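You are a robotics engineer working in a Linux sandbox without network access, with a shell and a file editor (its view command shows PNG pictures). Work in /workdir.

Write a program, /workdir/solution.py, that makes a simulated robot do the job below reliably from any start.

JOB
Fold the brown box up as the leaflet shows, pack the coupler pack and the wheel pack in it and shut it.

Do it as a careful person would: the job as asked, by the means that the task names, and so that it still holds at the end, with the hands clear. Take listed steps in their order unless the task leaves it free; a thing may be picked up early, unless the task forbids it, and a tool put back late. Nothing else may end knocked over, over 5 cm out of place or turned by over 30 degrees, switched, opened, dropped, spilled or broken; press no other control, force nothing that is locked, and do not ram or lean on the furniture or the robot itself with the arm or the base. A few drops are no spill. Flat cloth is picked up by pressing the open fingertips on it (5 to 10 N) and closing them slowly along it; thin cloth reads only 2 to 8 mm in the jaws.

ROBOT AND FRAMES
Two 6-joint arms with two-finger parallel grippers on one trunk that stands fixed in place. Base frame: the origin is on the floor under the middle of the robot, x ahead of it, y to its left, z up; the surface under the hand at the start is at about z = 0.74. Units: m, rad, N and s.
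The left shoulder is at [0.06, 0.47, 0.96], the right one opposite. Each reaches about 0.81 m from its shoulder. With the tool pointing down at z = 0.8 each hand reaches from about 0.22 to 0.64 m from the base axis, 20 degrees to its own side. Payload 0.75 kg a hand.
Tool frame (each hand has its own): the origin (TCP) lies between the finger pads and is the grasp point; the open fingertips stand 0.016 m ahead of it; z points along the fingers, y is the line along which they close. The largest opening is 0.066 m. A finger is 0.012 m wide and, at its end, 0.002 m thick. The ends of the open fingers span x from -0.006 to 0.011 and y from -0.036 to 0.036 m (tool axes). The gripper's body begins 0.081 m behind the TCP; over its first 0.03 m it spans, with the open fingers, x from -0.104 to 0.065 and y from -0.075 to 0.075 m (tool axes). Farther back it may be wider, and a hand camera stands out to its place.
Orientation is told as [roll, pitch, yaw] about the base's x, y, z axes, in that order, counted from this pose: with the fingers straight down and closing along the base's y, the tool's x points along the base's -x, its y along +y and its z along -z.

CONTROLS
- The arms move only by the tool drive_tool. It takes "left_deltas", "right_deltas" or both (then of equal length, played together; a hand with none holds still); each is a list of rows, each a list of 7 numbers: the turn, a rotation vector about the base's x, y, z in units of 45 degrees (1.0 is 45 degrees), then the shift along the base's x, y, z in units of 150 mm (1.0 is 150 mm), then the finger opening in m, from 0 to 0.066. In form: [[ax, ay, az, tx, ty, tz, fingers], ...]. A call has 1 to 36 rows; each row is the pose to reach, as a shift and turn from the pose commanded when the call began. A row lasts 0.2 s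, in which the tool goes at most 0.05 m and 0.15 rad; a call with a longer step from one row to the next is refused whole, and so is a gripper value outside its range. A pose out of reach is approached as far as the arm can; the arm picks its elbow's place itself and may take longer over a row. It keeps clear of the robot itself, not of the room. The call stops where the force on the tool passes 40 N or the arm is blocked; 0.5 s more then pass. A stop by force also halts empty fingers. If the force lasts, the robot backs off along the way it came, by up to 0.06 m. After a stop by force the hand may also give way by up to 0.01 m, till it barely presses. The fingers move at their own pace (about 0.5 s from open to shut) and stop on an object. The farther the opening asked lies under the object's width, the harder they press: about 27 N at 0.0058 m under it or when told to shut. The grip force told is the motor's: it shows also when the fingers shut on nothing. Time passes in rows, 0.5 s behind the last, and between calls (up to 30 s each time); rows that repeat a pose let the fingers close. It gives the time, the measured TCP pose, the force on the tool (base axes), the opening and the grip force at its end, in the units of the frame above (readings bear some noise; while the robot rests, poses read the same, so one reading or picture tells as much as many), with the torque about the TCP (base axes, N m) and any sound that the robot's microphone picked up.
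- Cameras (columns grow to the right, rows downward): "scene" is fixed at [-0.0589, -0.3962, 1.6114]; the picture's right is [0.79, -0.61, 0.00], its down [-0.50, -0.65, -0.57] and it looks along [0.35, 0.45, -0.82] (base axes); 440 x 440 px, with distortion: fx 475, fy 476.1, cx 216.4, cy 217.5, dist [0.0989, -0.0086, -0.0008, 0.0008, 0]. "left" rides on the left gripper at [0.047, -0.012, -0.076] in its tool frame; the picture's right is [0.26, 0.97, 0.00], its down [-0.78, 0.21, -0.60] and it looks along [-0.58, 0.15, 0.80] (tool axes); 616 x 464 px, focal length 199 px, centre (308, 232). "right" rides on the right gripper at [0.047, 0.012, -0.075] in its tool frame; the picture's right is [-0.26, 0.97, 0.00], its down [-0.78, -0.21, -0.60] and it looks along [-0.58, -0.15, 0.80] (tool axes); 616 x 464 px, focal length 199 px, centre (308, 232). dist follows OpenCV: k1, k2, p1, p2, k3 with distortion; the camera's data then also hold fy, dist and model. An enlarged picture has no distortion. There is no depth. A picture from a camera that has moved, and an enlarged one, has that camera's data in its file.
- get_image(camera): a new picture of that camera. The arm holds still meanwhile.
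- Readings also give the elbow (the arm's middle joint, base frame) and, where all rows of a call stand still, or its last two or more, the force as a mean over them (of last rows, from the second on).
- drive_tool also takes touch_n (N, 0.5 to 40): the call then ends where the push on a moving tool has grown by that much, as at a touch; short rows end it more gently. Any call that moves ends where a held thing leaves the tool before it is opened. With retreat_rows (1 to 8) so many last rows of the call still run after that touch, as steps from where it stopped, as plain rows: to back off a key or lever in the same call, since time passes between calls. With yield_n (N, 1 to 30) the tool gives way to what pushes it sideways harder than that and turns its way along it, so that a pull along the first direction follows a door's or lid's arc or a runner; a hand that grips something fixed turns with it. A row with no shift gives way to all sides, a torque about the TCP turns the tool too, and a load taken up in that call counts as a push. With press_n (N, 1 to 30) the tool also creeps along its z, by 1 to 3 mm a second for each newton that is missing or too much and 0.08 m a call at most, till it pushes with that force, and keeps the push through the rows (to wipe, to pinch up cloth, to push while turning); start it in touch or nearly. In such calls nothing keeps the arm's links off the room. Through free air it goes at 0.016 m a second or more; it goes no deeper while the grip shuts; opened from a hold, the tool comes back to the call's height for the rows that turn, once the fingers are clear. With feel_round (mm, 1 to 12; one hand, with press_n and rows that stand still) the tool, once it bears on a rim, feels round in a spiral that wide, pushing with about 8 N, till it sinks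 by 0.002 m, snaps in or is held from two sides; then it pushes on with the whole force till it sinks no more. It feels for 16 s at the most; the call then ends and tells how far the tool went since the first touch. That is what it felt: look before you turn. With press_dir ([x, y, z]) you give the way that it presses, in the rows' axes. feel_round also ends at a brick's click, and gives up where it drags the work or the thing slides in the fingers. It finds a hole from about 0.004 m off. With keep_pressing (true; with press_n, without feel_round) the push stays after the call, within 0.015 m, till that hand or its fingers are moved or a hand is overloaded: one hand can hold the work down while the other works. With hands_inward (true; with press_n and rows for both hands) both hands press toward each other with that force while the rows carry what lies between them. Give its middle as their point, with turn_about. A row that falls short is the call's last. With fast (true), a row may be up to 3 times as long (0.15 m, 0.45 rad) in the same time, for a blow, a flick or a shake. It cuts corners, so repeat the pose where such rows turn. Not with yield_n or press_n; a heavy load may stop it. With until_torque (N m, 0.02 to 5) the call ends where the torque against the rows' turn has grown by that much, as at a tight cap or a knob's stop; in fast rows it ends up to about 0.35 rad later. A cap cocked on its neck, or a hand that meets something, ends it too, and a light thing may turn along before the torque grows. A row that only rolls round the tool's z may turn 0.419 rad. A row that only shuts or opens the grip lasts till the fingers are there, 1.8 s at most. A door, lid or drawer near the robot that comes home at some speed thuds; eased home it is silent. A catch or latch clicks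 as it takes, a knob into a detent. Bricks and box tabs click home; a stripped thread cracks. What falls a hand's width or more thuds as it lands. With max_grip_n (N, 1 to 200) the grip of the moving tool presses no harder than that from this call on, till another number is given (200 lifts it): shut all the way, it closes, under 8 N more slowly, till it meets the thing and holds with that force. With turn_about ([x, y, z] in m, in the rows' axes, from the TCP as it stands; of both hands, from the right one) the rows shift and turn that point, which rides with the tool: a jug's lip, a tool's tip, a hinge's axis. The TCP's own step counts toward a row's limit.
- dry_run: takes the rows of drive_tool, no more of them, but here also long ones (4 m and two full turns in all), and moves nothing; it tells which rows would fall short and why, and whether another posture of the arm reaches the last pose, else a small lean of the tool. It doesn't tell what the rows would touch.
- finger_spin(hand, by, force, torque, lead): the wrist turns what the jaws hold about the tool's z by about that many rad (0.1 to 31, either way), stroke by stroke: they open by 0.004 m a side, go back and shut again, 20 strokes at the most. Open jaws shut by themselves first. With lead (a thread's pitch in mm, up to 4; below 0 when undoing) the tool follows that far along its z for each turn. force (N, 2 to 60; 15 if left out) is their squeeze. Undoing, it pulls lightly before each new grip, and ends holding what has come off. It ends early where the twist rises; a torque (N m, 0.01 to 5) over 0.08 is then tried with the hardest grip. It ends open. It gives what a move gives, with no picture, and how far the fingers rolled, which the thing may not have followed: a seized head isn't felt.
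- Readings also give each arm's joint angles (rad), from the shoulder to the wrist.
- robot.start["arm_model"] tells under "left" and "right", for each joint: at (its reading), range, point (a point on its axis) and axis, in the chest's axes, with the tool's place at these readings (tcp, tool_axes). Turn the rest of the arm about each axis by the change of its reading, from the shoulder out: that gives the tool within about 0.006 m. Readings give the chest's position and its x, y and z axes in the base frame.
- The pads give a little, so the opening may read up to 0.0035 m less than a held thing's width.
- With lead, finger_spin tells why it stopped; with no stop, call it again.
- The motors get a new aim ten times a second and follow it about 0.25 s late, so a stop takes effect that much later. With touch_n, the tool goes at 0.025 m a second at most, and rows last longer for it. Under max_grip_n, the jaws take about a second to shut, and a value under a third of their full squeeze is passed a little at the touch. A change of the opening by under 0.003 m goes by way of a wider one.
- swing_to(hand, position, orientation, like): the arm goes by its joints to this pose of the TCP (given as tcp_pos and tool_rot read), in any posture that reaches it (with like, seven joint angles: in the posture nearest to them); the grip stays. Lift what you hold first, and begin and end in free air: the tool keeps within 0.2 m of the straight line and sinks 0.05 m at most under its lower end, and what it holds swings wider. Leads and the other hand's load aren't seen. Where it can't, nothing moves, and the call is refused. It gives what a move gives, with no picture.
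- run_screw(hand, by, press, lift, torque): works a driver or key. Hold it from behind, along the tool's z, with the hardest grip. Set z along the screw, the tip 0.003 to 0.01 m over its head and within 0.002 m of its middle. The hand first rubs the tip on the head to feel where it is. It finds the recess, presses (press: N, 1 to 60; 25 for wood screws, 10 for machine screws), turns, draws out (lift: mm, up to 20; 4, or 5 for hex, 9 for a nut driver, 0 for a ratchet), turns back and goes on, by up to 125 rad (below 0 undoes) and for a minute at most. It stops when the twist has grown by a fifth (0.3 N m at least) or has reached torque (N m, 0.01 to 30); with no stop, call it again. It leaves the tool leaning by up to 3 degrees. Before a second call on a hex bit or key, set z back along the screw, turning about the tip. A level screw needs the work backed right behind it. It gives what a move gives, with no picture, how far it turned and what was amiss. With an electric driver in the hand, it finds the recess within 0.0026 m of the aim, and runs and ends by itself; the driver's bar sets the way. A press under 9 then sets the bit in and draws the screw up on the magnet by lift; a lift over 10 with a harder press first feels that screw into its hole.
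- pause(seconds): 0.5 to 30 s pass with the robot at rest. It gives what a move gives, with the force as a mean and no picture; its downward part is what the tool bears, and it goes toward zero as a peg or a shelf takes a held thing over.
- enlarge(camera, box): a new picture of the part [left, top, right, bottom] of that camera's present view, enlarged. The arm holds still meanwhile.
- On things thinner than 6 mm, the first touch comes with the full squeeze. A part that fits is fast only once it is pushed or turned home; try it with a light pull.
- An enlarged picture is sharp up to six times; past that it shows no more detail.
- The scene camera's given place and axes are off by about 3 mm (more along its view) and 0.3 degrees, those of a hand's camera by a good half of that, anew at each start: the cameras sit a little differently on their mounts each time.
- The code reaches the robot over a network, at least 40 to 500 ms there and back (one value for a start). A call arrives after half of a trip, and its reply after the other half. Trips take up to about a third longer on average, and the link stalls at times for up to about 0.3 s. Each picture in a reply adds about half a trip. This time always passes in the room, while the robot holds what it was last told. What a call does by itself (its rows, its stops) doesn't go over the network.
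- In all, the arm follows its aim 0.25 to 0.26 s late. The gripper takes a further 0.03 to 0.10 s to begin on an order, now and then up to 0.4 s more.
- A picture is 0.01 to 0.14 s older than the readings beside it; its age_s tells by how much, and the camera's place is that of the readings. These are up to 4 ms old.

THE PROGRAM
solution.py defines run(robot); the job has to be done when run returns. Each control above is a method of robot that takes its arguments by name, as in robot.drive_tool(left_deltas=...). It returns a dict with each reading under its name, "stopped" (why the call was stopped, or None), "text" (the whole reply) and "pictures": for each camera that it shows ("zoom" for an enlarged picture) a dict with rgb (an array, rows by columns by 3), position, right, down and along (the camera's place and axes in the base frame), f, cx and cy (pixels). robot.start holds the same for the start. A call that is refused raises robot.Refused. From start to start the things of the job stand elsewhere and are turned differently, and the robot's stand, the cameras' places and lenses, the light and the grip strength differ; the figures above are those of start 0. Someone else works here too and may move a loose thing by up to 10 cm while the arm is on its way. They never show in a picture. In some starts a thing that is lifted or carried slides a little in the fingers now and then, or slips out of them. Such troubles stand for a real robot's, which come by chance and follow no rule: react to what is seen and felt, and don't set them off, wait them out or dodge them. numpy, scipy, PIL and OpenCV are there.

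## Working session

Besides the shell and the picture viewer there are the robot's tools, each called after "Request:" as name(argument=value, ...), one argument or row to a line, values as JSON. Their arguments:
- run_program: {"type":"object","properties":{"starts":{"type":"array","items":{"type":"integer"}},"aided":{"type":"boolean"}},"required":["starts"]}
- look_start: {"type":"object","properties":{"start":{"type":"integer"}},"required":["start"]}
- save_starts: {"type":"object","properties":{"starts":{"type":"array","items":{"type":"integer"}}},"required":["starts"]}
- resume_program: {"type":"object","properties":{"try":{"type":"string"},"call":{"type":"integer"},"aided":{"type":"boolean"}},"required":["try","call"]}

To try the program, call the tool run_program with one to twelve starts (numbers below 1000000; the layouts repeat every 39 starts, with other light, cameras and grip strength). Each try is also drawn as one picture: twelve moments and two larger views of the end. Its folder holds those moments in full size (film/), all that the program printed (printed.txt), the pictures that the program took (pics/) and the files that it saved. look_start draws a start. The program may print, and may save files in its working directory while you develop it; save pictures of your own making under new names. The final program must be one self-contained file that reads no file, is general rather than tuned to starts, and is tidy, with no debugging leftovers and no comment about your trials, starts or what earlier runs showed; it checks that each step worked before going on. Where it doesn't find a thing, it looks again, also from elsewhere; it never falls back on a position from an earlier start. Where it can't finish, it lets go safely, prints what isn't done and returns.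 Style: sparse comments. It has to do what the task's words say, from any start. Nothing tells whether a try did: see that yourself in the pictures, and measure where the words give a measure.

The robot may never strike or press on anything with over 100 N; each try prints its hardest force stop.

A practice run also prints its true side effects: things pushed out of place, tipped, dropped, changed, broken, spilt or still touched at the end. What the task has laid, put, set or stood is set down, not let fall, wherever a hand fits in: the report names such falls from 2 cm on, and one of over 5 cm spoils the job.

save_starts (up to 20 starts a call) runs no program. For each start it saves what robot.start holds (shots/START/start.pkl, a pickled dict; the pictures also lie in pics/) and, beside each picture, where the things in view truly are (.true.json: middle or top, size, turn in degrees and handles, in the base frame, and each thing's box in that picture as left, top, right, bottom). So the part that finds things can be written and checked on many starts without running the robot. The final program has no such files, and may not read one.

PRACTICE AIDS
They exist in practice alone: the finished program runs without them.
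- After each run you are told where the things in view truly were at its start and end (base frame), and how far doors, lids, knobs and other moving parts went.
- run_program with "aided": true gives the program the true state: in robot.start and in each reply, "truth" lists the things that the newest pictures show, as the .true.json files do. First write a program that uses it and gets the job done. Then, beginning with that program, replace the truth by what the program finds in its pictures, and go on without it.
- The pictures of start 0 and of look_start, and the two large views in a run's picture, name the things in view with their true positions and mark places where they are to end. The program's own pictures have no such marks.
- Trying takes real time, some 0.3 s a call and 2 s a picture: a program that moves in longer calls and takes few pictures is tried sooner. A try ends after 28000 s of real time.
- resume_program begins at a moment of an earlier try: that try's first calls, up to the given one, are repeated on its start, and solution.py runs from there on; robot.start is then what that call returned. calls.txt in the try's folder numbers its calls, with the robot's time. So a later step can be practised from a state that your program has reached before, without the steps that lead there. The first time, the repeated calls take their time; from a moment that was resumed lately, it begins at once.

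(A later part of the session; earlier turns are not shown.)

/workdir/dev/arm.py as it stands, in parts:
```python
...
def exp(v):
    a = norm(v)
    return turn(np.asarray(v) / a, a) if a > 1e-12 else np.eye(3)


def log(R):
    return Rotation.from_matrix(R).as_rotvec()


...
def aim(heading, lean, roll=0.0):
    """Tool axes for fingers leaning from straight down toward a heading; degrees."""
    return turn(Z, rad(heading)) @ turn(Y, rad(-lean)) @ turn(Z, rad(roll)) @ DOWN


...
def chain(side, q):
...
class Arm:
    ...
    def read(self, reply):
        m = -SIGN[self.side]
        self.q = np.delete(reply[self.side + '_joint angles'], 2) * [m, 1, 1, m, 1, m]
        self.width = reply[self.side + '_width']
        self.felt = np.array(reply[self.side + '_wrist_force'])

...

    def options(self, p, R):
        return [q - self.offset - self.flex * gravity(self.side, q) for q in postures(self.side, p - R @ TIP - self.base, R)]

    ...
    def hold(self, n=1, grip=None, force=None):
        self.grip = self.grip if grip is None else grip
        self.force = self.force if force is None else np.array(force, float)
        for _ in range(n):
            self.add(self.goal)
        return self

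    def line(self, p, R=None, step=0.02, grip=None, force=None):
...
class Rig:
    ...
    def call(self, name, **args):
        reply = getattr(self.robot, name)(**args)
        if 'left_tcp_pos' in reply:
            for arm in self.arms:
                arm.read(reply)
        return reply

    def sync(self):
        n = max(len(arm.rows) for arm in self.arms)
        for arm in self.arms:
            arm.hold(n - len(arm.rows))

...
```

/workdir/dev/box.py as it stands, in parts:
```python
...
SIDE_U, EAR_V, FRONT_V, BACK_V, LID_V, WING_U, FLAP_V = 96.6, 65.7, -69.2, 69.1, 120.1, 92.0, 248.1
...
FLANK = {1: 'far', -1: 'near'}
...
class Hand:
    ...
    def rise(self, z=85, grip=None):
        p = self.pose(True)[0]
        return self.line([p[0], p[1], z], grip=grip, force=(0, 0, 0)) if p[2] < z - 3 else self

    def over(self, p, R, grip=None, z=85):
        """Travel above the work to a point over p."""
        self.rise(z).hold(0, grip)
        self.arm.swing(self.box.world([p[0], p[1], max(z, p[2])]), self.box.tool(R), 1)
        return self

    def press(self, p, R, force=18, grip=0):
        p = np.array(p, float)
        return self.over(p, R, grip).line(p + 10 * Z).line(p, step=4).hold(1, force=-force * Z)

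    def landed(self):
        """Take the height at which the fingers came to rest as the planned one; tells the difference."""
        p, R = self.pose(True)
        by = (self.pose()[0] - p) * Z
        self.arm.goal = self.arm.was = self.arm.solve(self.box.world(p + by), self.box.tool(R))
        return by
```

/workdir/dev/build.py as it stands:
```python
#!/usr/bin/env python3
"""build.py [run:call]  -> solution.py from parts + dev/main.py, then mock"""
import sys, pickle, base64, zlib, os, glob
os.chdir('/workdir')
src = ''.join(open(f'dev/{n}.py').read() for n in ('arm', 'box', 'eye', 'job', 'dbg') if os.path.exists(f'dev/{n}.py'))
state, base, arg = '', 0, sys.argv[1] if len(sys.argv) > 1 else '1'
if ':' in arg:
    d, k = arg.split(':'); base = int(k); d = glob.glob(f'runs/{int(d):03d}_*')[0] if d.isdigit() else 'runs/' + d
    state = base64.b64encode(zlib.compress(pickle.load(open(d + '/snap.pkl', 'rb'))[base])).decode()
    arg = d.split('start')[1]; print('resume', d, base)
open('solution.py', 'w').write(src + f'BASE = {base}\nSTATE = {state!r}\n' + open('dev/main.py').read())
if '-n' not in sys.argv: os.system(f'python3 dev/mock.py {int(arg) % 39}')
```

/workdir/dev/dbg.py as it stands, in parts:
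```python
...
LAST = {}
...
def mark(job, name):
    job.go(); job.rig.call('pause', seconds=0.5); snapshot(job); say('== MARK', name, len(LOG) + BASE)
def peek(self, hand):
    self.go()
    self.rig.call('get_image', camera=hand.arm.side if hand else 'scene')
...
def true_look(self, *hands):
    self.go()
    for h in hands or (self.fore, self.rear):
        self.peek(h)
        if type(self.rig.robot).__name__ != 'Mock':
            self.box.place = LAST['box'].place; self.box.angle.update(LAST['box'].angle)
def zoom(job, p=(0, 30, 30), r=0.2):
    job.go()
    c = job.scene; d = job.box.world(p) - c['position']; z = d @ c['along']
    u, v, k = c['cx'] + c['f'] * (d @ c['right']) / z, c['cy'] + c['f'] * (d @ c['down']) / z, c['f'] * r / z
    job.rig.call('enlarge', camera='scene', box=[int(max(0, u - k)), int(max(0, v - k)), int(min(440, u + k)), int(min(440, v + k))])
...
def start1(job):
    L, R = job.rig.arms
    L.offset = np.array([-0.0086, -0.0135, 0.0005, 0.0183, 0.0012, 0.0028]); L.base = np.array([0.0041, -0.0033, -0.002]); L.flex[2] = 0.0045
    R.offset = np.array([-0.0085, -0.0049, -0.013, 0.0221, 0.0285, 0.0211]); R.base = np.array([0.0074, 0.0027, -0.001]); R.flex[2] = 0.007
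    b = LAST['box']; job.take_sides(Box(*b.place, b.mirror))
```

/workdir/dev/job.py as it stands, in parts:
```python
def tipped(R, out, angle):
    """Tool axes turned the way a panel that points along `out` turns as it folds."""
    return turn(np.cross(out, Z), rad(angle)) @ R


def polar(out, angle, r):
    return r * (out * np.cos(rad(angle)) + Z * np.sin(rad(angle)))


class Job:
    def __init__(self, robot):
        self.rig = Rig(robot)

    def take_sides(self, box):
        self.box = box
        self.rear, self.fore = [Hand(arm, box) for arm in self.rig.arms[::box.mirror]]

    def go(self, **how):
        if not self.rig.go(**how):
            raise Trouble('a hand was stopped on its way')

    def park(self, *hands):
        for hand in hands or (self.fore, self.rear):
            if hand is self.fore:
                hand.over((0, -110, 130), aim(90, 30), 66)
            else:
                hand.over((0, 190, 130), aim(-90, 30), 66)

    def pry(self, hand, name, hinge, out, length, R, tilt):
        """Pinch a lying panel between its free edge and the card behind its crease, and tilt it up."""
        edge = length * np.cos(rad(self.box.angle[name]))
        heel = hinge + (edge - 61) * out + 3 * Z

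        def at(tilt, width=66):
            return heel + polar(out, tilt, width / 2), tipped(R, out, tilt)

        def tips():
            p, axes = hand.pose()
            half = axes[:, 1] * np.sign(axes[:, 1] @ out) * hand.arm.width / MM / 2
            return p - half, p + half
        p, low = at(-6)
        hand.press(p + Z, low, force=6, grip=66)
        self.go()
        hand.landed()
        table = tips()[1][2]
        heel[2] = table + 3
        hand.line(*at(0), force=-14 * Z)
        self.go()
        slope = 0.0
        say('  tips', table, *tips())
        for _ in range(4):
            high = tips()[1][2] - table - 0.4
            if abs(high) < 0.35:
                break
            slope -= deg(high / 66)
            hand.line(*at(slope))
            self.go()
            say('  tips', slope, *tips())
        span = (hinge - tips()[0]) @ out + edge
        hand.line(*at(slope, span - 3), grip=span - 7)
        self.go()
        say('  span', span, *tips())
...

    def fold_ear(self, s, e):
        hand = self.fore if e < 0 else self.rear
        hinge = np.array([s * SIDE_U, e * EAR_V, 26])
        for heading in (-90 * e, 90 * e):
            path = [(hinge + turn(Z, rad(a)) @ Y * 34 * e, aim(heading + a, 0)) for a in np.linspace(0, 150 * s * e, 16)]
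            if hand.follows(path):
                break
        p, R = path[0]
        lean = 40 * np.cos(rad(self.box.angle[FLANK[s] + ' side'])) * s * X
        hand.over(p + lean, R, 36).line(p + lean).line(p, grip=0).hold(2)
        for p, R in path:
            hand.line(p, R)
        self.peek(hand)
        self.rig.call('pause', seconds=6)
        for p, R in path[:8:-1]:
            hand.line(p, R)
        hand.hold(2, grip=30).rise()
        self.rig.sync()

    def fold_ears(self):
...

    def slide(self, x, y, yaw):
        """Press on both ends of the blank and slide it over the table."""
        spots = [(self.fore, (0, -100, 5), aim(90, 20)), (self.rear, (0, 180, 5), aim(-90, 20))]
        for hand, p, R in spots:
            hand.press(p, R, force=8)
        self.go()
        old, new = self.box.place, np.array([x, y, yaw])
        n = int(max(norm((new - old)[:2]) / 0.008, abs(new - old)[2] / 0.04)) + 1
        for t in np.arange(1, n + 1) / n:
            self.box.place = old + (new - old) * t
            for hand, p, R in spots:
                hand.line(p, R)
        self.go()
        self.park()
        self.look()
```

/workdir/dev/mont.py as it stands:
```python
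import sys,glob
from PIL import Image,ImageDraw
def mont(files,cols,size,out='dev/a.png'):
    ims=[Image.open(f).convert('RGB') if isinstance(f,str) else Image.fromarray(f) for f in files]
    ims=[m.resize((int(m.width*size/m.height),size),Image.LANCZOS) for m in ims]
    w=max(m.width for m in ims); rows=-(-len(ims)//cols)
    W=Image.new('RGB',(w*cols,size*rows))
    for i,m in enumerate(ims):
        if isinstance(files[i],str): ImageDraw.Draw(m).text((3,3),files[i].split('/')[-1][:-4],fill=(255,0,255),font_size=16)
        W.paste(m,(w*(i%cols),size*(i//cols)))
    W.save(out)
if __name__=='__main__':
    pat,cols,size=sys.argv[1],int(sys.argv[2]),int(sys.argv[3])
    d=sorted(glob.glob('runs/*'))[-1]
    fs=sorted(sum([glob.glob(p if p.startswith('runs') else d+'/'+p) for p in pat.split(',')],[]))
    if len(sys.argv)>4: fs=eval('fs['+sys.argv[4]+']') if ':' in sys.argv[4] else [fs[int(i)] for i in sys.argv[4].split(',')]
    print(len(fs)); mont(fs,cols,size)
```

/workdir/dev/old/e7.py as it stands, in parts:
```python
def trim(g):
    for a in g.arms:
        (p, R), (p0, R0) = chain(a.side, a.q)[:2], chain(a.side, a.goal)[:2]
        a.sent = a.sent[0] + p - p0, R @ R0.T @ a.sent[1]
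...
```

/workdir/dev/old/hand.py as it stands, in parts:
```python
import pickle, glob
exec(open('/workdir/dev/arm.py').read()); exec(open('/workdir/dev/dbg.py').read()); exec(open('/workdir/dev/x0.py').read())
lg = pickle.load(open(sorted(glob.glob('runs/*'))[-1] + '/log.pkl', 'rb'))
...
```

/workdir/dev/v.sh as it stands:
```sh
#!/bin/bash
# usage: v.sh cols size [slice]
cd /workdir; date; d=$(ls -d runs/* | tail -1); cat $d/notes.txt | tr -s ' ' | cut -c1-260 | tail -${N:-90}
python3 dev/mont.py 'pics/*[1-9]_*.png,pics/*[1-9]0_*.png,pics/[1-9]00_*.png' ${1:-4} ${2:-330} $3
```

Request:
resume_program(
  try="024_start1",
  call=9,
  aided=true,
)

```text
start 1: the program ran to its end; ended at 60 s after 43 calls; force stops 0; side effects: spares box is still touched; picture: runs/027_start1/film.png
truly, at the start (base frame, m): brown box middle [0.357, -0.009, 0.741], turned -8.0 degrees; coupler pack middle [0.313, 0.369, 0.748], turned 94.0 degrees; brown box inside top [0.357, -0.008, 0.743], turned -8.0 degrees; wheel pack middle [0.481, -0.398, 0.748], turned 45.0 degrees; brown box inner wall middle [0.337, -0.16, 0.741], turned to -0.0 degrees (shut 90.0, open 0.0); brown box right front ear middle [0.465, -0.12, 0.741], turned to -0.0 degrees (shut 90.0, open 0.0); brown box wall top middle [0.34, -0.132, 0.741], turned to -0.0 degrees (shut 90.0, open 0.0); brown box front wall middle [0.344, -0.103, 0.741], turned to -0.0 degrees (shut 90.0, open 0.0); brown box back wall middle [0.37, 0.084, 0.741], turned to -0.0 degrees (shut 90.0, open 0.0); brown box lid middle [0.382, 0.173, 0.741], turned to -0.0 degrees (shut 90.0, open 0.0); brown box right side middle [0.478, -0.026, 0.741], turned to 0.0 degrees (shut 90.0, open 0.0); brown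 box left back ear middle [0.249, 0.1, 0.741], turned to 0.0 degrees (shut 90.0, open 0.0); brown box left lid wing middle [0.272, 0.191, 0.741], turned to 0.0 degrees (shut 90.0, open 0.0); brown box left front ear middle [0.223, -0.087, 0.741], turned to -0.0 degrees (shut 90.0, open 0.0); brown box lid flap middle [0.393, 0.257, 0.741], turned to 0.0 degrees (shut 90.0, open 0.0); brown box left side middle [0.236, 0.007, 0.741], turned to 0.0 degrees (shut 90.0, open 0.0)
truly, at the end (base frame, m): brown box middle [0.406, -0.068, 0.741], turned 5.0 degrees; coupler pack middle [0.313, 0.369, 0.748], turned 94.0 degrees; brown box inside top [0.406, -0.067, 0.743], turned 5.0 degrees; wheel pack middle [0.481, -0.398, 0.748], turned 45.0 degrees; brown box left side middle [0.285, -0.08, 0.742], turned to 0.5 degrees (shut 90.0, open 0.0); brown box back wall middle [0.398, 0.026, 0.742], turned to 0.2 degrees (shut 90.0, open 0.0); brown box left front ear middle [0.293, -0.174, 0.742], turned to 0.1 degrees (shut 90.0, open 0.0); brown box right back ear middle [0.519, 0.036, 0.742], turned to 0.1 degrees (shut 90.0, open 0.0); brown box right side middle [0.528, -0.057, 0.742], turned to 0.1 degrees (shut 90.0, open 0.0); brown box left back ear middle [0.276, 0.014, 0.742], turned to 0.1 degrees (shut 90.0, open 0.0); brown box lid middle [0.39, 0.115, 0.742], turned to -0.2 degrees (shut 90.0, open 0.0); brown box right lid wing middle [0.5, 0.128, 0.742], turned to 0.5 degrees (shut 90.0, open 0.0); brown box front wall middle [0.415, -0.163, 0.742], turned to 0.0 degrees (shut 90.0, open 0.0); brown box wall top middle [0.418, -0.192, 0.742], turned to 1.0 degrees (shut 90.0, open 0.0); brown box right front ear middle [0.536, -0.152, 0.742], turned to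 0.1 degrees (shut 90.0, open 0.0); brown box inner wall middle [0.42, -0.22, 0.742], turned to -0.0 degrees (shut 90.0, open 0.0)
truly, parts that move: brown box inner wall turns from 90 (shut) to 0 (open) degrees: -0 at the start, -0 to -0 on the way, -0 at the end; brown box right front ear turns from 90 (shut) to 0 (open) degrees: -0 at the start, -0 to 0.1 on the way, 0.1 at the end; brown box wall top turns from 90 (shut) to 0 (open) degrees: -0 at the start, -0 to 1.1 on the way, 1 at the end; brown box front wall turns from 90 (shut) to 0 (open) degrees: -0 at the start, -0 to -0 on the way, 0 at the end; brown box back wall turns from 90 (shut) to 0 (open) degrees: -0 at the start, -0.1 to 0.2 on the way, 0.2 at the end; brown box lid turns from 90 (shut) to 0 (open) degrees: -0 at the start, -0.2 to 0.1 on the way, -0.2 at the end; brown box right side turns from 90 (shut) to 0 (open) degrees: 0 at the start, 0 to 0.1 on the way, 0.1 at the end; brown box left back ear turns from 90 (shut) to 0 (open) degrees: 0 at the start, 0 to 0.1 on the way, 0.1 at the end
```

```bash
cd /workdir && dev/v.sh 6 200
```

```text
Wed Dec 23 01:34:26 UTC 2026
11 t26 r: e -2,2,1 F -2,-2,19 w66.0/0
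12 t27 r: e -5,2,-0 F -13,-10,14 w66.0/1
13 t28 r: e 5,3,-1 F 0,-0,-5 w66.0/0
-7 3 [-154. -33.5 2. ] [-151.6 -33.4 1.8] [-140.8 -32.6 11. ]
 14 pic r 399 -71 2.8 ns=1
 ANGLE 1.3 10.4
15 t29 r: e 0,1,-4 F 4,7,-5 w66.0/0
 16 pic r 399 -71 2.8 
17 t31 r: e 2,2,1 F -4,-6,15 w66.0/0
18 t32 r: e -2,3,0 F -9,-8,6 w66.0/0
19 t33 r: e 2,2,-4 F -4,-1,-8 w66.0/0
-7 5 [-150.7 -32.8 1.7] [-148. -32.6 1.9] [-143.8 -33.3 7.6]
 20 pic r 399 -71 2.9 ns=8
 ANGLE 7.6 6.8
21 t34 r: e 2,1,-3 F 3,6,-5 w66.0/0
 22 pic r 399 -71 2.9 ns=0
23 t36 r: e 1,2,1 F -4,-5,17 w66.0/1
24 t37 r: e 1,3,0 F -15,-12,12 w66.0/1
25 t38 r: e 2,1,-5 F -8,-2,-7 w66.0/1
-7 8 [-151.8 -33.4 2. ] [-145.1 -32.7 1.9] [-143.1 -34.6 6.8]
 26 pic r 401 -70 3.3 ns=6
 ANGLE 5.9 5.6
27 t39 r: e 1,0,-3 F 4,7,-5 w66.0/0
 28 pic r 401 -70 3.3 ns=0
29 t41 r: e 1,2,1 F -6,-8,13 w66.0/0
30 t42 r: e 2,3,-0 F -19,-12,12 w66.1/0
31 t43 r: e 7,2,-5 F -11,-4,-8 w66.0/0
-7 12 [-151.9 -33.2 1.9] [-144.4 -33. 1.2] [-138.7 -33.9 6.8]
 32 pic r 406 -68 4.7 ns=6
 ANGLE 6.1 5.5
33 t44 r: e 1,0,-4 F 5,8,-5 w66.0/0
 34 pic r 406 -68 4.8 ns=0
35 t46 r: e -0,1,1 F -4,-4,17 w66.0/0
36 t48 r: e -6,1,0 F -16,-15,18 w66.0/0
37 t49 r: e 4,2,-3 F -1,-0,-6 w66.0/0
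-12 3 [-152.5 -34.4 1.5] [-152.1 -33.7 2.1] [-141.7 -33.3 9.2]
 38 pic r 406 -68 4.8 
 ANGLE 1.4 8.9
39 t50 r: e 1,1,-2 F 2,8,-5 w66.0/0
 40 pic r 406 -68 4.8 
41 t51 r: e 2,2,2 F -7,-10,16 w66.0/1
42 t53 r: e -1,2,-1 F -12,-9,12 w66.0/0
43 t54 r: e 1,2,-4 F -5,-2,-9 w66.0/0
-12 5 [-150.8 -33. 2.5] [-147.5 -32.7 2. ] [-144.2 -33.5 9.1]
 44 pic r 406 -68 4.8 ns=9
 ANGLE 8.8 7.6
45 t55 r: e 0,2,-3 F 4,8,-4 w66.0/0
 46 pic r 406 -68 4.9 ns=0
47 t57 r: e -0,2,1 F -7,-9,18 w66.0/0
48 t58 r: e 1,2,0 F -15,-12,13 w66.0/0
49 t59 r: e 1,2,-5 F -8,-2,-8 w66.0/0
-12 8 [-152.5 -33.6 1.7] [-145.2 -33.1 1.6] [-144.6 -33.6 6.8]
 50 pic r 406 -69 5.2 ns=6
 ANGLE 6.0 5.9
51 t60 r: e 0,1,-4 F 3,7,-5 w66.0/0
 52 pic r 406 -68 5.2 ns=0
14
```

```bash
cd /workdir && cp dev/job.py dev/old/job_pry.py && python3 - <<'E'
s=open('dev/arm.py').read()
s=s.replace('''    def options(self''','''    def trim(self, share=0.5):
        """After a free move: what is left over shows how far the command is from where it was thought."""
        (p, R), (p0, R0) = chain(self.side, self.q)[:2], chain(self.side, self.goal)[:2]
        self.sent = self.sent[0] + share * (p - p0), exp(share * log(R @ R0.T)) @ self.sent[1]

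    def options(self''')
open('dev/arm.py','w').write(s)
s=open('dev/job.py').read()
a=s.index('    def park('); b=s.index('    def fold_ear(')
s=s[:a]+'''    def park(self, *hands):
        hands = hands or (self.fore, self.rear)
        for hand in hands:
            if hand is self.fore:
                hand.over((0, -110, 130), aim(90, 30), 66)
            else:
                hand.over((0, 190, 130), aim(-90, 30), 66)
        self.go()
        for hand in hands:
            hand.arm.trim()

    def catch_edge(self, hand, hinge, out, edge, R):
        """Set the outer fingertip against a panel's free edge. Tells the hand's place for a tip at the hinge."""
        R = tipped(R, out, -6)
        centre = hinge - polar(out, -6, 33)
        tip = edge - min(edge[2], 11) * Z
        start = centre + tip + 7 * out
        hand.over(start, R, 66).line(start + 14 * Z).line(start + 2 * Z, step=4)
        if tip[2] < 4:
            hand.hold(1, force=-3 * Z)
            self.go()
            centre += hand.landed() + 2 * Z
            hand.line(centre + tip, step=3, force=-7.5 * out - 2 * Z)
        else:
            hand.line(centre + tip, step=3, force=-3 * out)
        self.go()
        return centre

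    def sweep(self, hand, name, hinge, out, length, R, top, seconds):
        """Take a panel by its free edge and push it round its crease."""
        angle = self.box.angle[name]
        edge = polar(out, angle, length)
        centre = self.catch_edge(hand, hinge, out, edge, R)
        r = length - 11
        for a in np.linspace(angle, top, int((top - angle) / 8) + 2)[1:]:
            under = np.interp(a, [50, 85], [min(edge[2], 11), 11])
            tip = polar(out, a, length) - under * Z if a < 90 else polar(out, a, r)
            hand.line(centre + tip, force=polar(out, a + 90, 1 + a / 45) - polar(out, a, np.interp(a, [40, 80], [4.5, 0])))
        self.go()
        self.peek(hand)
        self.rig.call('pause', seconds=seconds)
        hand.line(centre + polar(out, 100, r), force=(0, 0, 0)).line(centre + polar(out, 60, r + 5)).rise()
        self.rig.sync()

    def fold_side(self, s):
        name = FLANK[s] + ' side'
        for _ in range(4):
            if self.box.angle[name] > 72:
                return
            self.rear.press((-s * 40, 40, 7), aim(-90, 28, 180), grip=40)
            self.go()
            self.sweep(self.fore, name, np.array([s * SIDE_U, -30, 0]), s * X, 50.2, aim(90, 22), 138, 8)
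            self.park()
            self.look()

'''+s[b:]
open('dev/job.py','w').write(s)
E
cat > dev/main.py <<'E'
Job.look = true_look
def main(job):
    start1(job)
    job.park(); job.look()
    job.slide(0.397, 0, 0)
    mark(job, 'placed')
    job.fold_side(-1); mark(job, 'side')
    job.slide(0.378, 0, 0)
    job.fold_side(1)
    mark(job, 'sides')
    job.fold_ears()
    mark(job, 'ears')
E
dev/build.py 1
```

```text
fold_side/sweep/catch_edge:378 leaf55 -5@19/21
fold_side/sweep/catch_edge:383 leaf55 -3@0/3
fold_ears/fold_ear:425 platform -2@30/67
fold_ears/fold_ear:425 platform -2@30/66
mock ok, 414 s
```

Request:
run_program(
  starts=[1],
  aided=true,
)

```text
start 1: the program ran to its end; ended at 24 s after 11 calls; force stops 0; side effects: spares box is still touched; picture: runs/028_start1/film.png
truly, at the start (base frame, m): brown box middle [0.357, -0.009, 0.741], turned -8.0 degrees; coupler pack middle [0.313, 0.369, 0.748], turned 94.0 degrees; brown box inside top [0.357, -0.008, 0.743], turned -8.0 degrees; wheel pack middle [0.481, -0.398, 0.748], turned 45.0 degrees; brown box inner wall middle [0.337, -0.16, 0.741], turned to -0.0 degrees (shut 90.0, open 0.0); brown box right front ear middle [0.465, -0.12, 0.741], turned to -0.0 degrees (shut 90.0, open 0.0); brown box wall top middle [0.34, -0.132, 0.741], turned to -0.0 degrees (shut 90.0, open 0.0); brown box front wall middle [0.344, -0.103, 0.741], turned to -0.0 degrees (shut 90.0, open 0.0); brown box back wall middle [0.37, 0.084, 0.741], turned to -0.0 degrees (shut 90.0, open 0.0); brown box lid middle [0.382, 0.173, 0.741], turned to -0.0 degrees (shut 90.0, open 0.0); brown box right side middle [0.478, -0.026, 0.741], turned to 0.0 degrees (shut 90.0, open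 0.0); brown box left back ear middle [0.249, 0.1, 0.741], turned to 0.0 degrees (shut 90.0, open 0.0); brown box left lid wing middle [0.272, 0.191, 0.741], turned to 0.0 degrees (shut 90.0, open 0.0); brown box left front ear middle [0.223, -0.087, 0.741], turned to -0.0 degrees (shut 90.0, open 0.0); brown box lid flap middle [0.393, 0.257, 0.741], turned to 0.0 degrees (shut 90.0, open 0.0); brown box left side middle [0.236, 0.007, 0.741], turned to 0.0 degrees (shut 90.0, open 0.0)
truly, at the end (base frame, m): brown box middle [0.393, -0.001, 0.741], turned -1.0 degrees; coupler pack middle [0.313, 0.369, 0.748], turned 94.0 degrees; brown box inside top [0.393, 0.001, 0.743], turned -1.0 degrees; wheel pack middle [0.481, -0.398, 0.748], turned 45.0 degrees; brown box left side middle [0.27, 0.002, 0.742], turned to 0.1 degrees (shut 90.0, open 0.0); brown box back wall middle [0.395, 0.094, 0.741], turned to 0.1 degrees (shut 90.0, open 0.0); brown box left front ear middle [0.268, -0.093, 0.742], turned to 0.1 degrees (shut 90.0, open 0.0); brown box right back ear middle [0.517, 0.091, 0.741], turned to 0.1 degrees (shut 90.0, open 0.0); brown box right side middle [0.515, -0.003, 0.741], turned to 0.1 degrees (shut 90.0, open 0.0); brown box left back ear middle [0.273, 0.096, 0.742], turned to 0.1 degrees (shut 90.0, open 0.0); brown box lid middle [0.397, 0.184, 0.742], turned to -0.0 degrees (shut 90.0, open 0.0); brown box front wall middle [0.39, -0.095, 0.742], turned to 0.0 degrees (shut 90.0, open 0.0); brown box right lid wing middle [0.508, 0.184, 0.742], turned to 0.2 degrees (shut 90.0, open 0.0); brown box wall top middle [0.39, -0.124, 0.742], turned to 0.6 degrees (shut 90.0, open 0.0); brown box right front ear middle [0.512, -0.098, 0.742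], turned to 0.1 degrees (shut 90.0, open 0.0); brown box inner wall middle [0.389, -0.153, 0.742], turned to -0.0 degrees (shut 90.0, open 0.0)
truly, parts that move: brown box inner wall turns from 90 (shut) to 0 (open) degrees: -0 at the start, -0 to -0 on the way, -0 at the end; brown box right front ear turns from 90 (shut) to 0 (open) degrees: -0 at the start, -0 to 0.1 on the way, 0.1 at the end; brown box wall top turns from 90 (shut) to 0 (open) degrees: -0 at the start, -0 to 0.6 on the way, 0.6 at the end; brown box front wall turns from 90 (shut) to 0 (open) degrees: -0 at the start, -0 to -0 on the way, 0 at the end; brown box back wall turns from 90 (shut) to 0 (open) degrees: -0 at the start, -0.1 to 0.1 on the way, 0.1 at the end; brown box lid turns from 90 (shut) to 0 (open) degrees: -0 at the start, -0 to -0 on the way, -0 at the end; brown box right side turns from 90 (shut) to 0 (open) degrees: 0 at the start, 0 to 0.1 on the way, 0.1 at the end; brown box left back ear turns from 90 (shut) to 0 (open) degrees: 0 at the start, 0 to 0.1 on the way, 0.1 at the end
```

```bash
cd /workdir && dev/v.sh 6 200
```

```text
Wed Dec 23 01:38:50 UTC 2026
357 -9 -7.6 
1 t4 l: e 1,-0,-4 F 8,-4,-4 w66.0/0 r: e -1,0,-4 F 6,5,-3 w66.0/0
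 2 pic r 357 -9 -7.7 
 3 pic l 357 -9 -7.7 
4 t7 l: e 0,-1,0 F 2,0,20 w0.0/23 r: e -0,1,-0 F 2,3,10 w0.0/23
5 t9 l: e -1,-1,-0 F 2,-3,10 w0.0/24 r: e -6,1,-0 F -12,-8,14 w0.0/24
6 t11 l: e 1,0,-2 F 9,-5,-5 w66.0/0 r: e 3,-0,-2 F 7,8,-3 w65.6/0
 7 pic r 393 -1 -1.2 
 8 pic l 393 -1 -1.2 
== MARK placed 9
11 t24 r: e -1,2,10 F 0,1,4 w65.6/0 right hand out of reach, approached as far as the arm can: row 13 (row 13: the arm would meet the robot's body; short by 0.005 m a
Traceback run:540 main:559 fold_side:409 sweep:390 catch_edge:378 go:356 | self.go() | Trouble('a hand was stopped on its way') [-0.71, 0.82, 1.42, -0.64, 0.67, -1.82] [1.12, 0.56, 1.87, 0.2, 0.3, -0.67]
4
```

```bash
cd /workdir && sed -i 's/50.2, aim(90, 22), 138, 8)/50.2, aim(90, 12 + 10 * s), 138, 8)/' dev/job.py && sed -i 's/0.397/0.404/' dev/main.py && dev/build.py 1
```

```text
fold_side/sweep/catch_edge:378 leaf55 -5@19/21
fold_side/sweep/catch_edge:383 leaf55 -3@0/3
fold_ears/fold_ear:425 platform -2@30/67
fold_ears/fold_ear:425 platform -2@30/66
mock ok, 415 s
```

Request:
run_program(
  starts=[1],
  aided=true,
)

```text
start 1: the program ran to its end; ended at 271 s after 85 calls; force stops 0; side effects: none; picture: runs/029_start1/film.png
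truly, at the start (base frame, m): brown box middle [0.357, -0.009, 0.741], turned -8.0 degrees; coupler pack middle [0.313, 0.369, 0.748], turned 94.0 degrees; brown box inside top [0.357, -0.008, 0.743], turned -8.0 degrees; wheel pack middle [0.481, -0.398, 0.748], turned 45.0 degrees; brown box inner wall middle [0.337, -0.16, 0.741], turned to -0.0 degrees (shut 90.0, open 0.0); brown box right front ear middle [0.465, -0.12, 0.741], turned to -0.0 degrees (shut 90.0, open 0.0); brown box wall top middle [0.34, -0.132, 0.741], turned to -0.0 degrees (shut 90.0, open 0.0); brown box front wall middle [0.344, -0.103, 0.741], turned to -0.0 degrees (shut 90.0, open 0.0); brown box back wall middle [0.37, 0.084, 0.741], turned to -0.0 degrees (shut 90.0, open 0.0); brown box lid middle [0.382, 0.173, 0.741], turned to -0.0 degrees (shut 90.0, open 0.0); brown box right side middle [0.478, -0.026, 0.741], turned to 0.0 degrees (shut 90.0, open 0.0); brown box left back ear middle [0.249, 0.1, 0.741], turned to 0.0 degrees (shut 90.0, open 0.0); brown box left lid wing middle [0.272, 0.191, 0.741], turned to 0.0 degrees (shut 90.0, open 0.0); brown box left front ear middle [0.223, -0.087, 0.741], turned to -0.0 degrees (shut 90.0, open 0.0); brown box lid flap middle [0.393, 0.257, 0.741], turned to 0.0 degrees (shut 90.0, open 0.0); brown box left side middle [0.236, 0.007, 0.741], turned to 0.0 degrees (shut 90.0, open 0.0)
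truly, at the end (base frame, m): brown box middle [0.372, -0.001, 0.742], turned -4.0 degrees; coupler pack middle [0.313, 0.369, 0.748], turned 94.0 degrees; brown box inside top [0.372, 0.001, 0.743], turned -4.0 degrees; wheel pack middle [0.481, -0.398, 0.748], turned 45.0 degrees; brown box lid middle [0.384, 0.183, 0.742], turned to -0.0 degrees (shut 90.0, open 0.0); brown box left front ear middle [0.296, -0.062, 0.771], turned to 88.5 degrees (shut 90.0, open 0.0); brown box wall top middle [0.363, -0.124, 0.742], turned to 0.2 degrees (shut 90.0, open 0.0); brown box front wall middle [0.365, -0.095, 0.742], turned to -0.6 degrees (shut 90.0, open 0.0); brown box inner wall middle [0.361, -0.152, 0.742], turned to 0.2 degrees (shut 90.0, open 0.0); brown box lid flap middle [0.39, 0.268, 0.742], turned to 0.2 degrees (shut 90.0, open 0.0); brown box right front ear middle [0.467, -0.102, 0.767], turned to -1.3 degrees (shut 90.0, open 0.0); brown box back wall middle [0.378, 0.094, 0.741], turned to 0.2 degrees (shut 90.0, open 0.0); brown box left lid wing middle [0.273, 0.194, 0.742], turned to 0.3 degrees (shut 90.0, open 0.0); brown box right lid wing middle [0.495, 0.179, 0.742], turned to 0.2 degrees (shut 90.0, open 0.0); brown box left back ear middle [0.304, 0.071, 0.771], turned to 88.1 degrees (shut 90.0, open 0.0); brown box right back ear middle [0.449, 0.061, 0.772], turned to 88.4 degrees (shut 90.0, open 0.0)
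truly, parts that move: brown box inner wall turns from 90 (shut) to 0 (open) degrees: -0 at the start, -0 to 1.7 on the way, 0.2 at the end; brown box right front ear turns from 90 (shut) to 0 (open) degrees: -0 at the start, -1.6 to 0.2 on the way, -1.3 at the end; brown box wall top turns from 90 (shut) to 0 (open) degrees: -0 at the start, -0.3 to 1 on the way, 0.2 at the end; brown box front wall turns from 90 (shut) to 0 (open) degrees: -0 at the start, -3.1 to 0.7 on the way, -0.6 at the end; brown box back wall turns from 90 (shut) to 0 (open) degrees: -0 at the start, -0.2 to 0.3 on the way, 0.2 at the end; brown box lid turns from 90 (shut) to 0 (open) degrees: -0 at the start, -0.3 to 0.1 on the way, -0 at the end; brown box right side turns from 90 (shut) to 0 (open) degrees: 0 at the start, 0 to 135.1 on the way, 79.8 at the end; brown box left back ear turns from 90 (shut) to 0 (open) degrees: 0 at the start, -6 to 149.5 on the way, 88.1 at the end
```

```bash
cd /workdir && dev/v.sh 6 200
```

```text
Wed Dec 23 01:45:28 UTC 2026
357 -9 -7.6 
1 t4 l: e 1,-0,-4 F 8,-4,-4 w66.0/0 r: e -1,0,-4 F 6,5,-3 w66.0/0
 2 pic r 357 -9 -7.7 
 3 pic l 357 -9 -7.7 
4 t7 l: e 0,-1,0 F 2,0,20 w0.0/23 r: e -0,1,-0 F 2,3,10 w0.0/23
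5 t9 l: e -1,-0,-0 F -10,4,15 w0.0/24 r: e -6,1,0 F -12,-8,13 w0.0/24
6 t12 l: e 1,0,-1 F 8,-4,-5 w66.0/0 r: e 2,-1,-2 F 8,8,-3 w65.6/0
 7 pic r 399 -0 -1.6 
 8 pic l 399 -0 -1.6 
== MARK placed 9
11 t24 r: e -2,1,0 F 1,3,11 w65.6/0
12 t26 r: e 2,-0,0 F -13,-12,5 w66.0/1
13 t30 r: e 5,-1,-0 F -6,-9,2 w65.6/0
 14 pic r 400 -0 -1.5 
17 t48 l: e -0,-1,-1 F 9,-5,-3 w66.0/0 r: e 1,-1,-0 F 5,5,-3 w65.6/0
 18 pic r 398 2 -1.4 
 19 pic l 398 2 -1.4 
21 t59 r: e -2,1,-1 F 1,3,10 w65.6/0
22 t61 r: e 1,0,1 F -13,-13,6 w66.0/1
23 t65 r: e 0,3,4 F -8,-10,7 w66.0/1
 24 pic r 398 2 -1.4 ns=136 nfe=-2 nbe=-2
27 t83 l: e 1,0,-1 F 8,-5,-3 w66.0/0 r: e -1,-0,0 F 6,4,-2 w65.6/0
 28 pic r 396 5 -1.3 ns=81
 29 pic l 396 5 -1.3 
== MARK side 30
31 t87 l: e 0,-1,1 F -1,-1,12 w0.0/23 r: e 0,2,1 F 4,4,10 w0.0/24
32 t88 l: e 2,2,0 F 9,-4,-0 w0.0/23 r: e 0,-1,1 F 7,6,1 w0.0/24
33 t90 l: e -0,1,-1 F 7,-5,-2 w66.0/0 r: e 1,1,-1 F 8,6,-2 w66.0/0
 34 pic r 381 0 -0.8 
 35 pic l 381 0 -0.8 
37 t99 l: e -1,1,-1 F 4,-2,18 w39.8/0
38 t104 r: e 1,-0,-1 F 2,2,2 w66.0/0
39 t105 r: e -3,-4,1 F 23,9,-4 w66.0/0
40 t109 r: e -9,-0,-5 F 9,9,-4 w66.0/0
 41 pic r 377 -2 -2.1 fs=3
44 t127 l: e 0,0,-0 F 8,-5,-4 w66.0/0 r: e 0,-0,0 F 7,5,-3 w66.0/0
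 45 pic r 377 0 -2.0 
 46 pic l 377 0 -2.0 
48 t140 r: e 0,1,-1 F -6,-4,5 w66.0/0
49 t141 r: e -2,-4,2 F 24,8,-3 w66.0/0
50 t145 r: e -2,1,6 F 11,7,-2 w66.0/0
 51 pic r 374 -2 -3.4 fs=135 ffe=-1 fbe=-1
54 t163 l: e 0,-0,0 F 8,-5,-4 w66.0/0 r: e 0,-0,0 F 6,6,-3 w66.0/0
 55 pic r 373 1 -3.6 
 56 pic l 373 1 -3.6 
== MARK sides 57
58 t167 l: e 2,2,1 F -1,2,29 w65.6/0
60 t178 r: e 1,2,3 F -10,-11,1 w0.0/24
 61 pic r 373 0 -3.5 fs=77
64 t200 l: e 2,2,1 F -2,2,28 w65.6/0 r: e 3,4,7 F -2,-6,9 w1.9/30
 65 pic r 373 0 -3.5 ns=90 nfe=150
68 t216 l: e 2,0,2 F 2,-1,-5 w66.0/0 r: e -0,0,-1 F 8,7,-3 w66.0/0
 69 pic r 372 1 -3.6 nfe=89
 70 pic l 372 1 -3.6 
71 t218 r: e -0,-0,1 F -2,-1,22 w65.6/0
73 t230 l: e 2,-3,11 F -11,12,6 w1.9/30
 74 pic l 374 1 -4.1 fs=91 ns=81 fbe=150
78 t254 l: e 3,-2,1 F -3,8,0 w1.9/30 r: e -1,-0,1 F -2,-0,23 w65.6/0
 79 pic l 373 2 -3.7 fs=80 ns=88 fbe=88 nbe=149 front=-3 inner=2
82 t270 l: e -0,1,-1 F 9,-5,-2 w66.0/0 r: e 1,2,4 F 1,1,-5 w66.0/0
 83 pic r 372 -1 -3.8 nbe=88 front=-1 inner=0
 84 pic l 372 -1 -3.8 
== MARK ears 85
26
```

```bash
cd /workdir && ls runs/029_start1/pics | grep png | tr '\n' ' '; python3 dev/mont.py 'pics/*[1-9]_*.png,pics/*[1-9]0_*.png' 2 400 22:26
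```

```text
000_left.png 000_right.png 000_scene.png 002_right.png 003_left.png 008_right.png 009_left.png 018_right.png 024_right.png 025_left.png 032_right.png 038_right.png 039_left.png 045_right.png 046_left.png 054_right.png 060_right.png 061_left.png 068_right.png 074_right.png 075_left.png 081_right.png 087_right.png 092_right.png 093_left.png 098_left.png 104_left.png 109_right.png 110_left.png 4
```

View /workdir/dev/a.png

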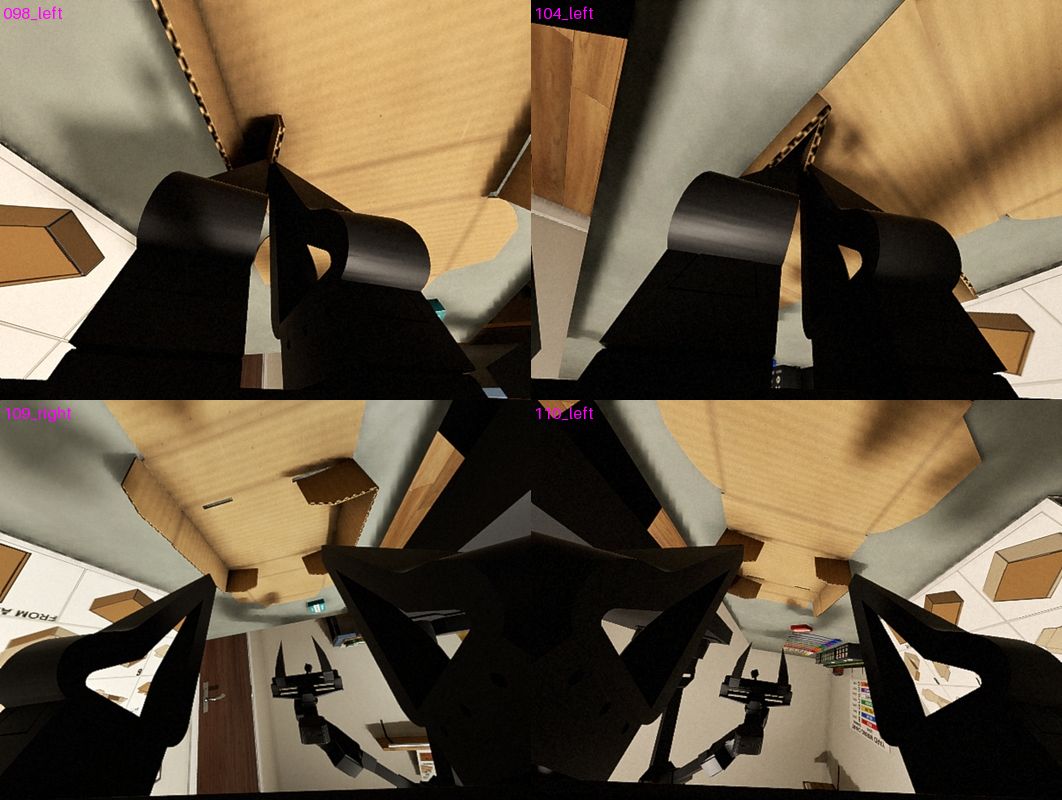

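```bash
cd /workdir && python3 - <<'E'
s=open('dev/dbg.py').read()
s=s.replace("self.box.angle.update(LAST['box'].angle)","self.box.angle.update({k: LAST['box'].angle[k] for k in LAST['box'].seen})")
open('dev/dbg.py','w').write(s)
s=open('dev/job.py').read()
s=s.replace('''138, 8)
''','''138, 8)
            self.box.angle[name] = 80
''')
s=s.replace('''        hand.hold(2, grip=30).rise()
''','''        hand.hold(2, grip=30).rise()
        self.box.angle[ear(s, e)] = 85
''')
s=s.replace('''class Job:''','''def ear(s, e):
    return FLANK[s] + (' front ear' if e < 0 else ' back ear')


def on_strip(front, over, r=47.1):
    """A point of the inner wall, from the foot of the front wall."""
    return polar(-Y, front, 51) + polar(-Y, front + over / 2, 6.7) + polar(-Y, front + over, r)


def between(points, step):
    points = np.array(points, float)
    return np.vstack([np.linspace(a, b, int(np.max(abs(b - a)) / step) + 2)[1:] for a, b in zip(points, points[1:])])


class Job:''')
s=s.replace('''    def slide(''','''    def curl_front(self):
        angle, hand = self.box.angle, self.fore
        now = angle['front'], angle['top'] + angle['inner']
        edge = on_strip(*now)
        centre = self.catch_edge(hand, FRONT_V * Y, -Y, edge, aim(90, 0, 90))
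        for front, over in between([now] + [np.maximum(now, p) for p in ((5, 25), (20, 50), (45, 65), (75, 80))], 6):
            under = np.interp(front + over, [50, 85], [min(edge[2], 11), 11])
            tip = on_strip(front, over) - under * Z if front + over < 90 else on_strip(front, over, 36)
            hand.line(centre + tip, force=np.interp(front + over, [10, 60], [5, 2]) * Y)
        self.peek(hand)
        self.zoom()
        hand.line(centre + on_strip(25, 30, 36), force=(0, 0, 0))
        angle.update(front=32, top=15, inner=15)

    def roll_front(self):
        """Raise the front wall with one finger, roll the inner wall over the ears and squeeze it home."""
        angle, hand = self.box.angle, self.fore
        now = np.array([angle['front'], angle['top'] + angle['inner']])

        def at(tip, lean, width=66):
            return FRONT_V * Y + tip + polar(-Y, -lean, width / 2), aim(90, lean, 90)
        start = on_strip(*now, 30) - 14 * Y
        hand.over(*at(start, 22), 66, z=110).line(*at(start, 22))
        for front, over in between([now, (70, 55), (92, 75), (92, 92)], 6):
            hand.line(*at(on_strip(front, over, 32) + 1.5 * Z, 22), force=polar(-Y, front + over + 70, 2.5))
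        self.peek(hand)
        self.zoom()
        for w, z, lean, width in ((37, 49, 15, 46), (33, 37, 5, 36), (24, 24, 0, 25), (15, 20, 0, 16), (8.2, 18, 0, 0)):
            hand.line(*at(w * Y + z * Z, lean, max(width, 9.7)), step=4, grip=width, force=-3 * Z if width else (0, 0, 0))
            self.peek(hand)
        self.zoom()
        hand.hold(2, grip=25).rise()

    def fold_front(self):
        self.rear.press((0, 40, 7), aim(-90, 30), grip=50)
        self.go()
        for _ in range(4):
            if self.box.angle['front'] > 20:
                break
            self.curl_front()
            self.fore.over((0, -170, 120), aim(90, 20, 90), z=120)
            self.look(self.fore)
        self.roll_front()
        self.park()
        self.look()

    def slide(''')
open('dev/job.py','w').write(s)
E
cat > dev/main.py <<'E'
Job.look = true_look
def main(job):
    job.box.angle.update({'far side': 80, 'near side': 82})
    job.rear.press((0, 190, 5), aim(-90, 30), grip=66); job.go()
    job.fold_ear(1, -1); job.park(); job.look()
    mark(job, 'ears')
    job.fold_front()
    mark(job, 'front')
E
dev/build.py 29:85
```

```text
fold_front/curl_front:467 hands -20@19/21
fold_front:499 hands -18@0/13
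fold_front/roll_front:483 hands -1@18/20
fold_front/roll_front:487 hands -18@1/2
fold_front/roll_front:487 hands -17@0/2
fold_front/roll_front:487 hands -19@2/3
fold_front/roll_front:487 hands -16@0/2
fold_front/roll_front:487 hands -11@0/2
mock ok, 63 s
resume runs/029_start1 85
```

```bash
cd /workdir && sed -i 's/self.rear.press((0, 40, 7), aim(-90, 30), grip=50)/self.rear.press((0, 38, 7), aim(-90, 32, 180), grip=50)/' dev/job.py && dev/build.py 29:85
```

```text
fold_front/curl_front:467 hands -14@20/21
fold_front:499 hands -0@0/13
fold_front/roll_front:487 hands -6@2/3
fold_front/roll_front:487 hands -4@0/2
mock ok, 70 s
resume runs/029_start1 85
```

Request:
resume_program(
  try="029_start1",
  call=85,
  aided=true,
)

```text
start 1: the program ran to its end; ended at 354 s after 42 calls; force stops 0; side effects: none; picture: runs/030_start1/film.png
truly, at the start (base frame, m): brown box middle [0.357, -0.009, 0.741], turned -8.0 degrees; coupler pack middle [0.313, 0.369, 0.748], turned 94.0 degrees; brown box inside top [0.357, -0.008, 0.743], turned -8.0 degrees; wheel pack middle [0.481, -0.398, 0.748], turned 45.0 degrees; brown box inner wall middle [0.337, -0.16, 0.741], turned to -0.0 degrees (shut 90.0, open 0.0); brown box right front ear middle [0.465, -0.12, 0.741], turned to -0.0 degrees (shut 90.0, open 0.0); brown box wall top middle [0.34, -0.132, 0.741], turned to -0.0 degrees (shut 90.0, open 0.0); brown box front wall middle [0.344, -0.103, 0.741], turned to -0.0 degrees (shut 90.0, open 0.0); brown box back wall middle [0.37, 0.084, 0.741], turned to -0.0 degrees (shut 90.0, open 0.0); brown box lid middle [0.382, 0.173, 0.741], turned to -0.0 degrees (shut 90.0, open 0.0); brown box right side middle [0.478, -0.026, 0.741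], turned to 0.0 degrees (shut 90.0, open 0.0); brown box left back ear middle [0.249, 0.1, 0.741], turned to 0.0 degrees (shut 90.0, open 0.0); brown box left lid wing middle [0.272, 0.191, 0.741], turned to 0.0 degrees (shut 90.0, open 0.0); brown box left front ear middle [0.223, -0.087, 0.741], turned to -0.0 degrees (shut 90.0, open 0.0); brown box lid flap middle [0.393, 0.257, 0.741], turned to 0.0 degrees (shut 90.0, open 0.0); brown box left side middle [0.236, 0.007, 0.741], turned to 0.0 degrees (shut 90.0, open 0.0)
truly, at the end (base frame, m): brown box middle [0.368, -0.012, 0.742], turned -2.0 degrees; coupler pack middle [0.313, 0.369, 0.748], turned 94.0 degrees; brown box inside top [0.368, -0.011, 0.743], turned -2.0 degrees; wheel pack middle [0.481, -0.398, 0.748], turned 45.0 degrees; brown box inner wall middle [0.365, -0.094, 0.803], turned to 58.7 degrees (shut 90.0, open 0.0); brown box wall top middle [0.364, -0.114, 0.785], turned to 34.5 degrees (shut 90.0, open 0.0); brown box front wall middle [0.364, -0.098, 0.761], turned to 51.0 degrees (shut 90.0, open 0.0); brown box right front ear middle [0.437, -0.082, 0.772], turned to 88.0 degrees (shut 90.0, open 0.0); brown box left front ear middle [0.294, -0.076, 0.771], turned to 88.0 degrees (shut 90.0, open 0.0); brown box lid middle [0.374, 0.172, 0.742], turned to 0.0 degrees (shut 90.0, open 0.0); brown box lid flap middle [0.378, 0.257, 0.742], turned to 0.2 degrees (shut 90.0, open 0.0); brown box right lid wing middle [0.486, 0.171, 0.742], turned to 0.2 degrees (shut 90.0, open 0.0); brown box back wall middle [0.371, 0.082, 0.741], turned to -0.0 degrees (shut 90.0, open 0.0); brown box left lid wing middle [0.263, 0.179, 0.742], turned to 0.3 degrees (shut 90.0, open 0.0); brown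 box left side middle [0.267, -0.009, 0.767], turned to 81.5 degrees (shut 90.0, open 0.0); brown box right side middle [0.468, -0.016, 0.767], turned to 80.2 degrees (shut 90.0, open 0.0)
truly, parts that move: brown box inner wall turns from 90 (shut) to 0 (open) degrees: -0 at the start, -1.1 to 108.3 on the way, 58.7 at the end; brown box right front ear turns from 90 (shut) to 0 (open) degrees: -0 at the start, -1.6 to 150.6 on the way, 88 at the end; brown box wall top turns from 90 (shut) to 0 (open) degrees: -0 at the start, -0.3 to 58.1 on the way, 34.5 at the end; brown box front wall turns from 90 (shut) to 0 (open) degrees: -0 at the start, -3.1 to 92.3 on the way, 51 at the end; brown box back wall turns from 90 (shut) to 0 (open) degrees: -0 at the start, -0.9 to 0.3 on the way, -0 at the end; brown box lid turns from 90 (shut) to 0 (open) degrees: -0 at the start, -0.3 to 0.7 on the way, 0 at the end; brown box right side turns from 90 (shut) to 0 (open) degrees: 0 at the start, 0 to 135.1 on the way, 80.2 at the end; brown box left back ear turns from 90 (shut) to 0 (open) degrees: 0 at the start, -6 to 149.5 on the way, 90.4 at the end
```

```bash
cd /workdir && dev/v.sh 4 250 3:
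```

```text
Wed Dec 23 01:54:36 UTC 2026
86 t274 l: e -1,0,1 F -4,3,24 w65.5/0
88 t284 r: e 2,4,11 F -9,-10,6 w1.9/30
 89 pic r 373 -1 -3.6 fs=91 ffe=150 front=1
92 t300 l: e 0,-2,1 F -0,-1,-6 w66.0/0 r: e -1,-1,-1 F 7,7,-2 w66.0/0
 93 pic r 372 0 -3.4 ffe=89
 94 pic l 372 0 -3.4 
== MARK ears 95
97 t314 r: e -3,1,-1 F -1,0,6 w65.6/0
98 t315 r: e -0,2,0 F -10,-19,8 w66.0/0
99 t320 r: e -1,5,3 F -6,-10,1 w66.0/0
 100 pic r 370 0 -3.0 fs=80 ns=81 front=8 top=30 inner=-1
 101 pic s 370 0 -3.0 
102 t324 r: e -0,-0,-2 F 7,6,-3 w66.0/0
 103 pic r 370 0 -3.0 
104 t327 r: e 1,6,3 F -6,-7,2 w66.0/0
105 t330 r: e 1,4,7 F -6,-12,3 w66.0/0
 106 pic r 370 0 -3.0 front=81 top=58 inner=7
 107 pic s 370 0 -3.0 
108 t334 r: e -1,-0,-1 F 7,7,-3 w66.0/0
 109 pic r 370 0 -2.9 front=38 top=34 inner=1
110 t338 r: e 1,3,7 F -7,-10,12 w65.6/0
 111 pic r 370 0 -3.0 fs=81 ffe=103 nfe=106 fbe=90 front=92 top=48 inner=34
 112 pic s 370 0 -3.0 
113 t340 r: e 1,5,8 F -5,-8,11 w45.7/0
 114 pic r 370 0 -3.0 fs=82 nfe=101 inner=41
115 t341 r: e 1,5,15 F -8,-11,16 w36.9/3
 116 pic r 370 0 -3.0 ns=82 ffe=100 nfe=99 fbe=91 top=36 inner=66
117 t342 r: e 1,6,23 F -13,-18,26 w29.6/13
 118 pic r 371 0 -3.0 fs=84 ffe=96 nfe=94 front=91 top=24 inner=91
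119 t344 r: e 3,6,24 F -2,-0,18 w21.8/26
 120 pic r 371 1 -3.0 ffe=92 nfe=91 nbe=90 inner=107
121 t345 r: e 3,8,26 F -4,-3,18 w18.5/23
 122 pic r 371 1 -2.9 ns=84 fbe=93 top=29 inner=108
 123 pic s 371 1 -2.9 
124 t353 l: e -1,1,-2 F 8,-5,-4 w66.0/0 r: e -1,-1,-0 F 6,6,-3 w66.0/0
 125 pic r 368 -12 -2.1 fs=80 ns=82 ffe=88 nfe=88 front=51 top=34 inner=59
 126 pic l 368 -12 -2.1 
== MARK front 127
16
```

```bash
cd /workdir && python3 dev/mont.py 'pics/*[1-9]_*.png,pics/*[1-9]0_*.png' 3 340 9,10,13,14,15,16
```

```text
6
```

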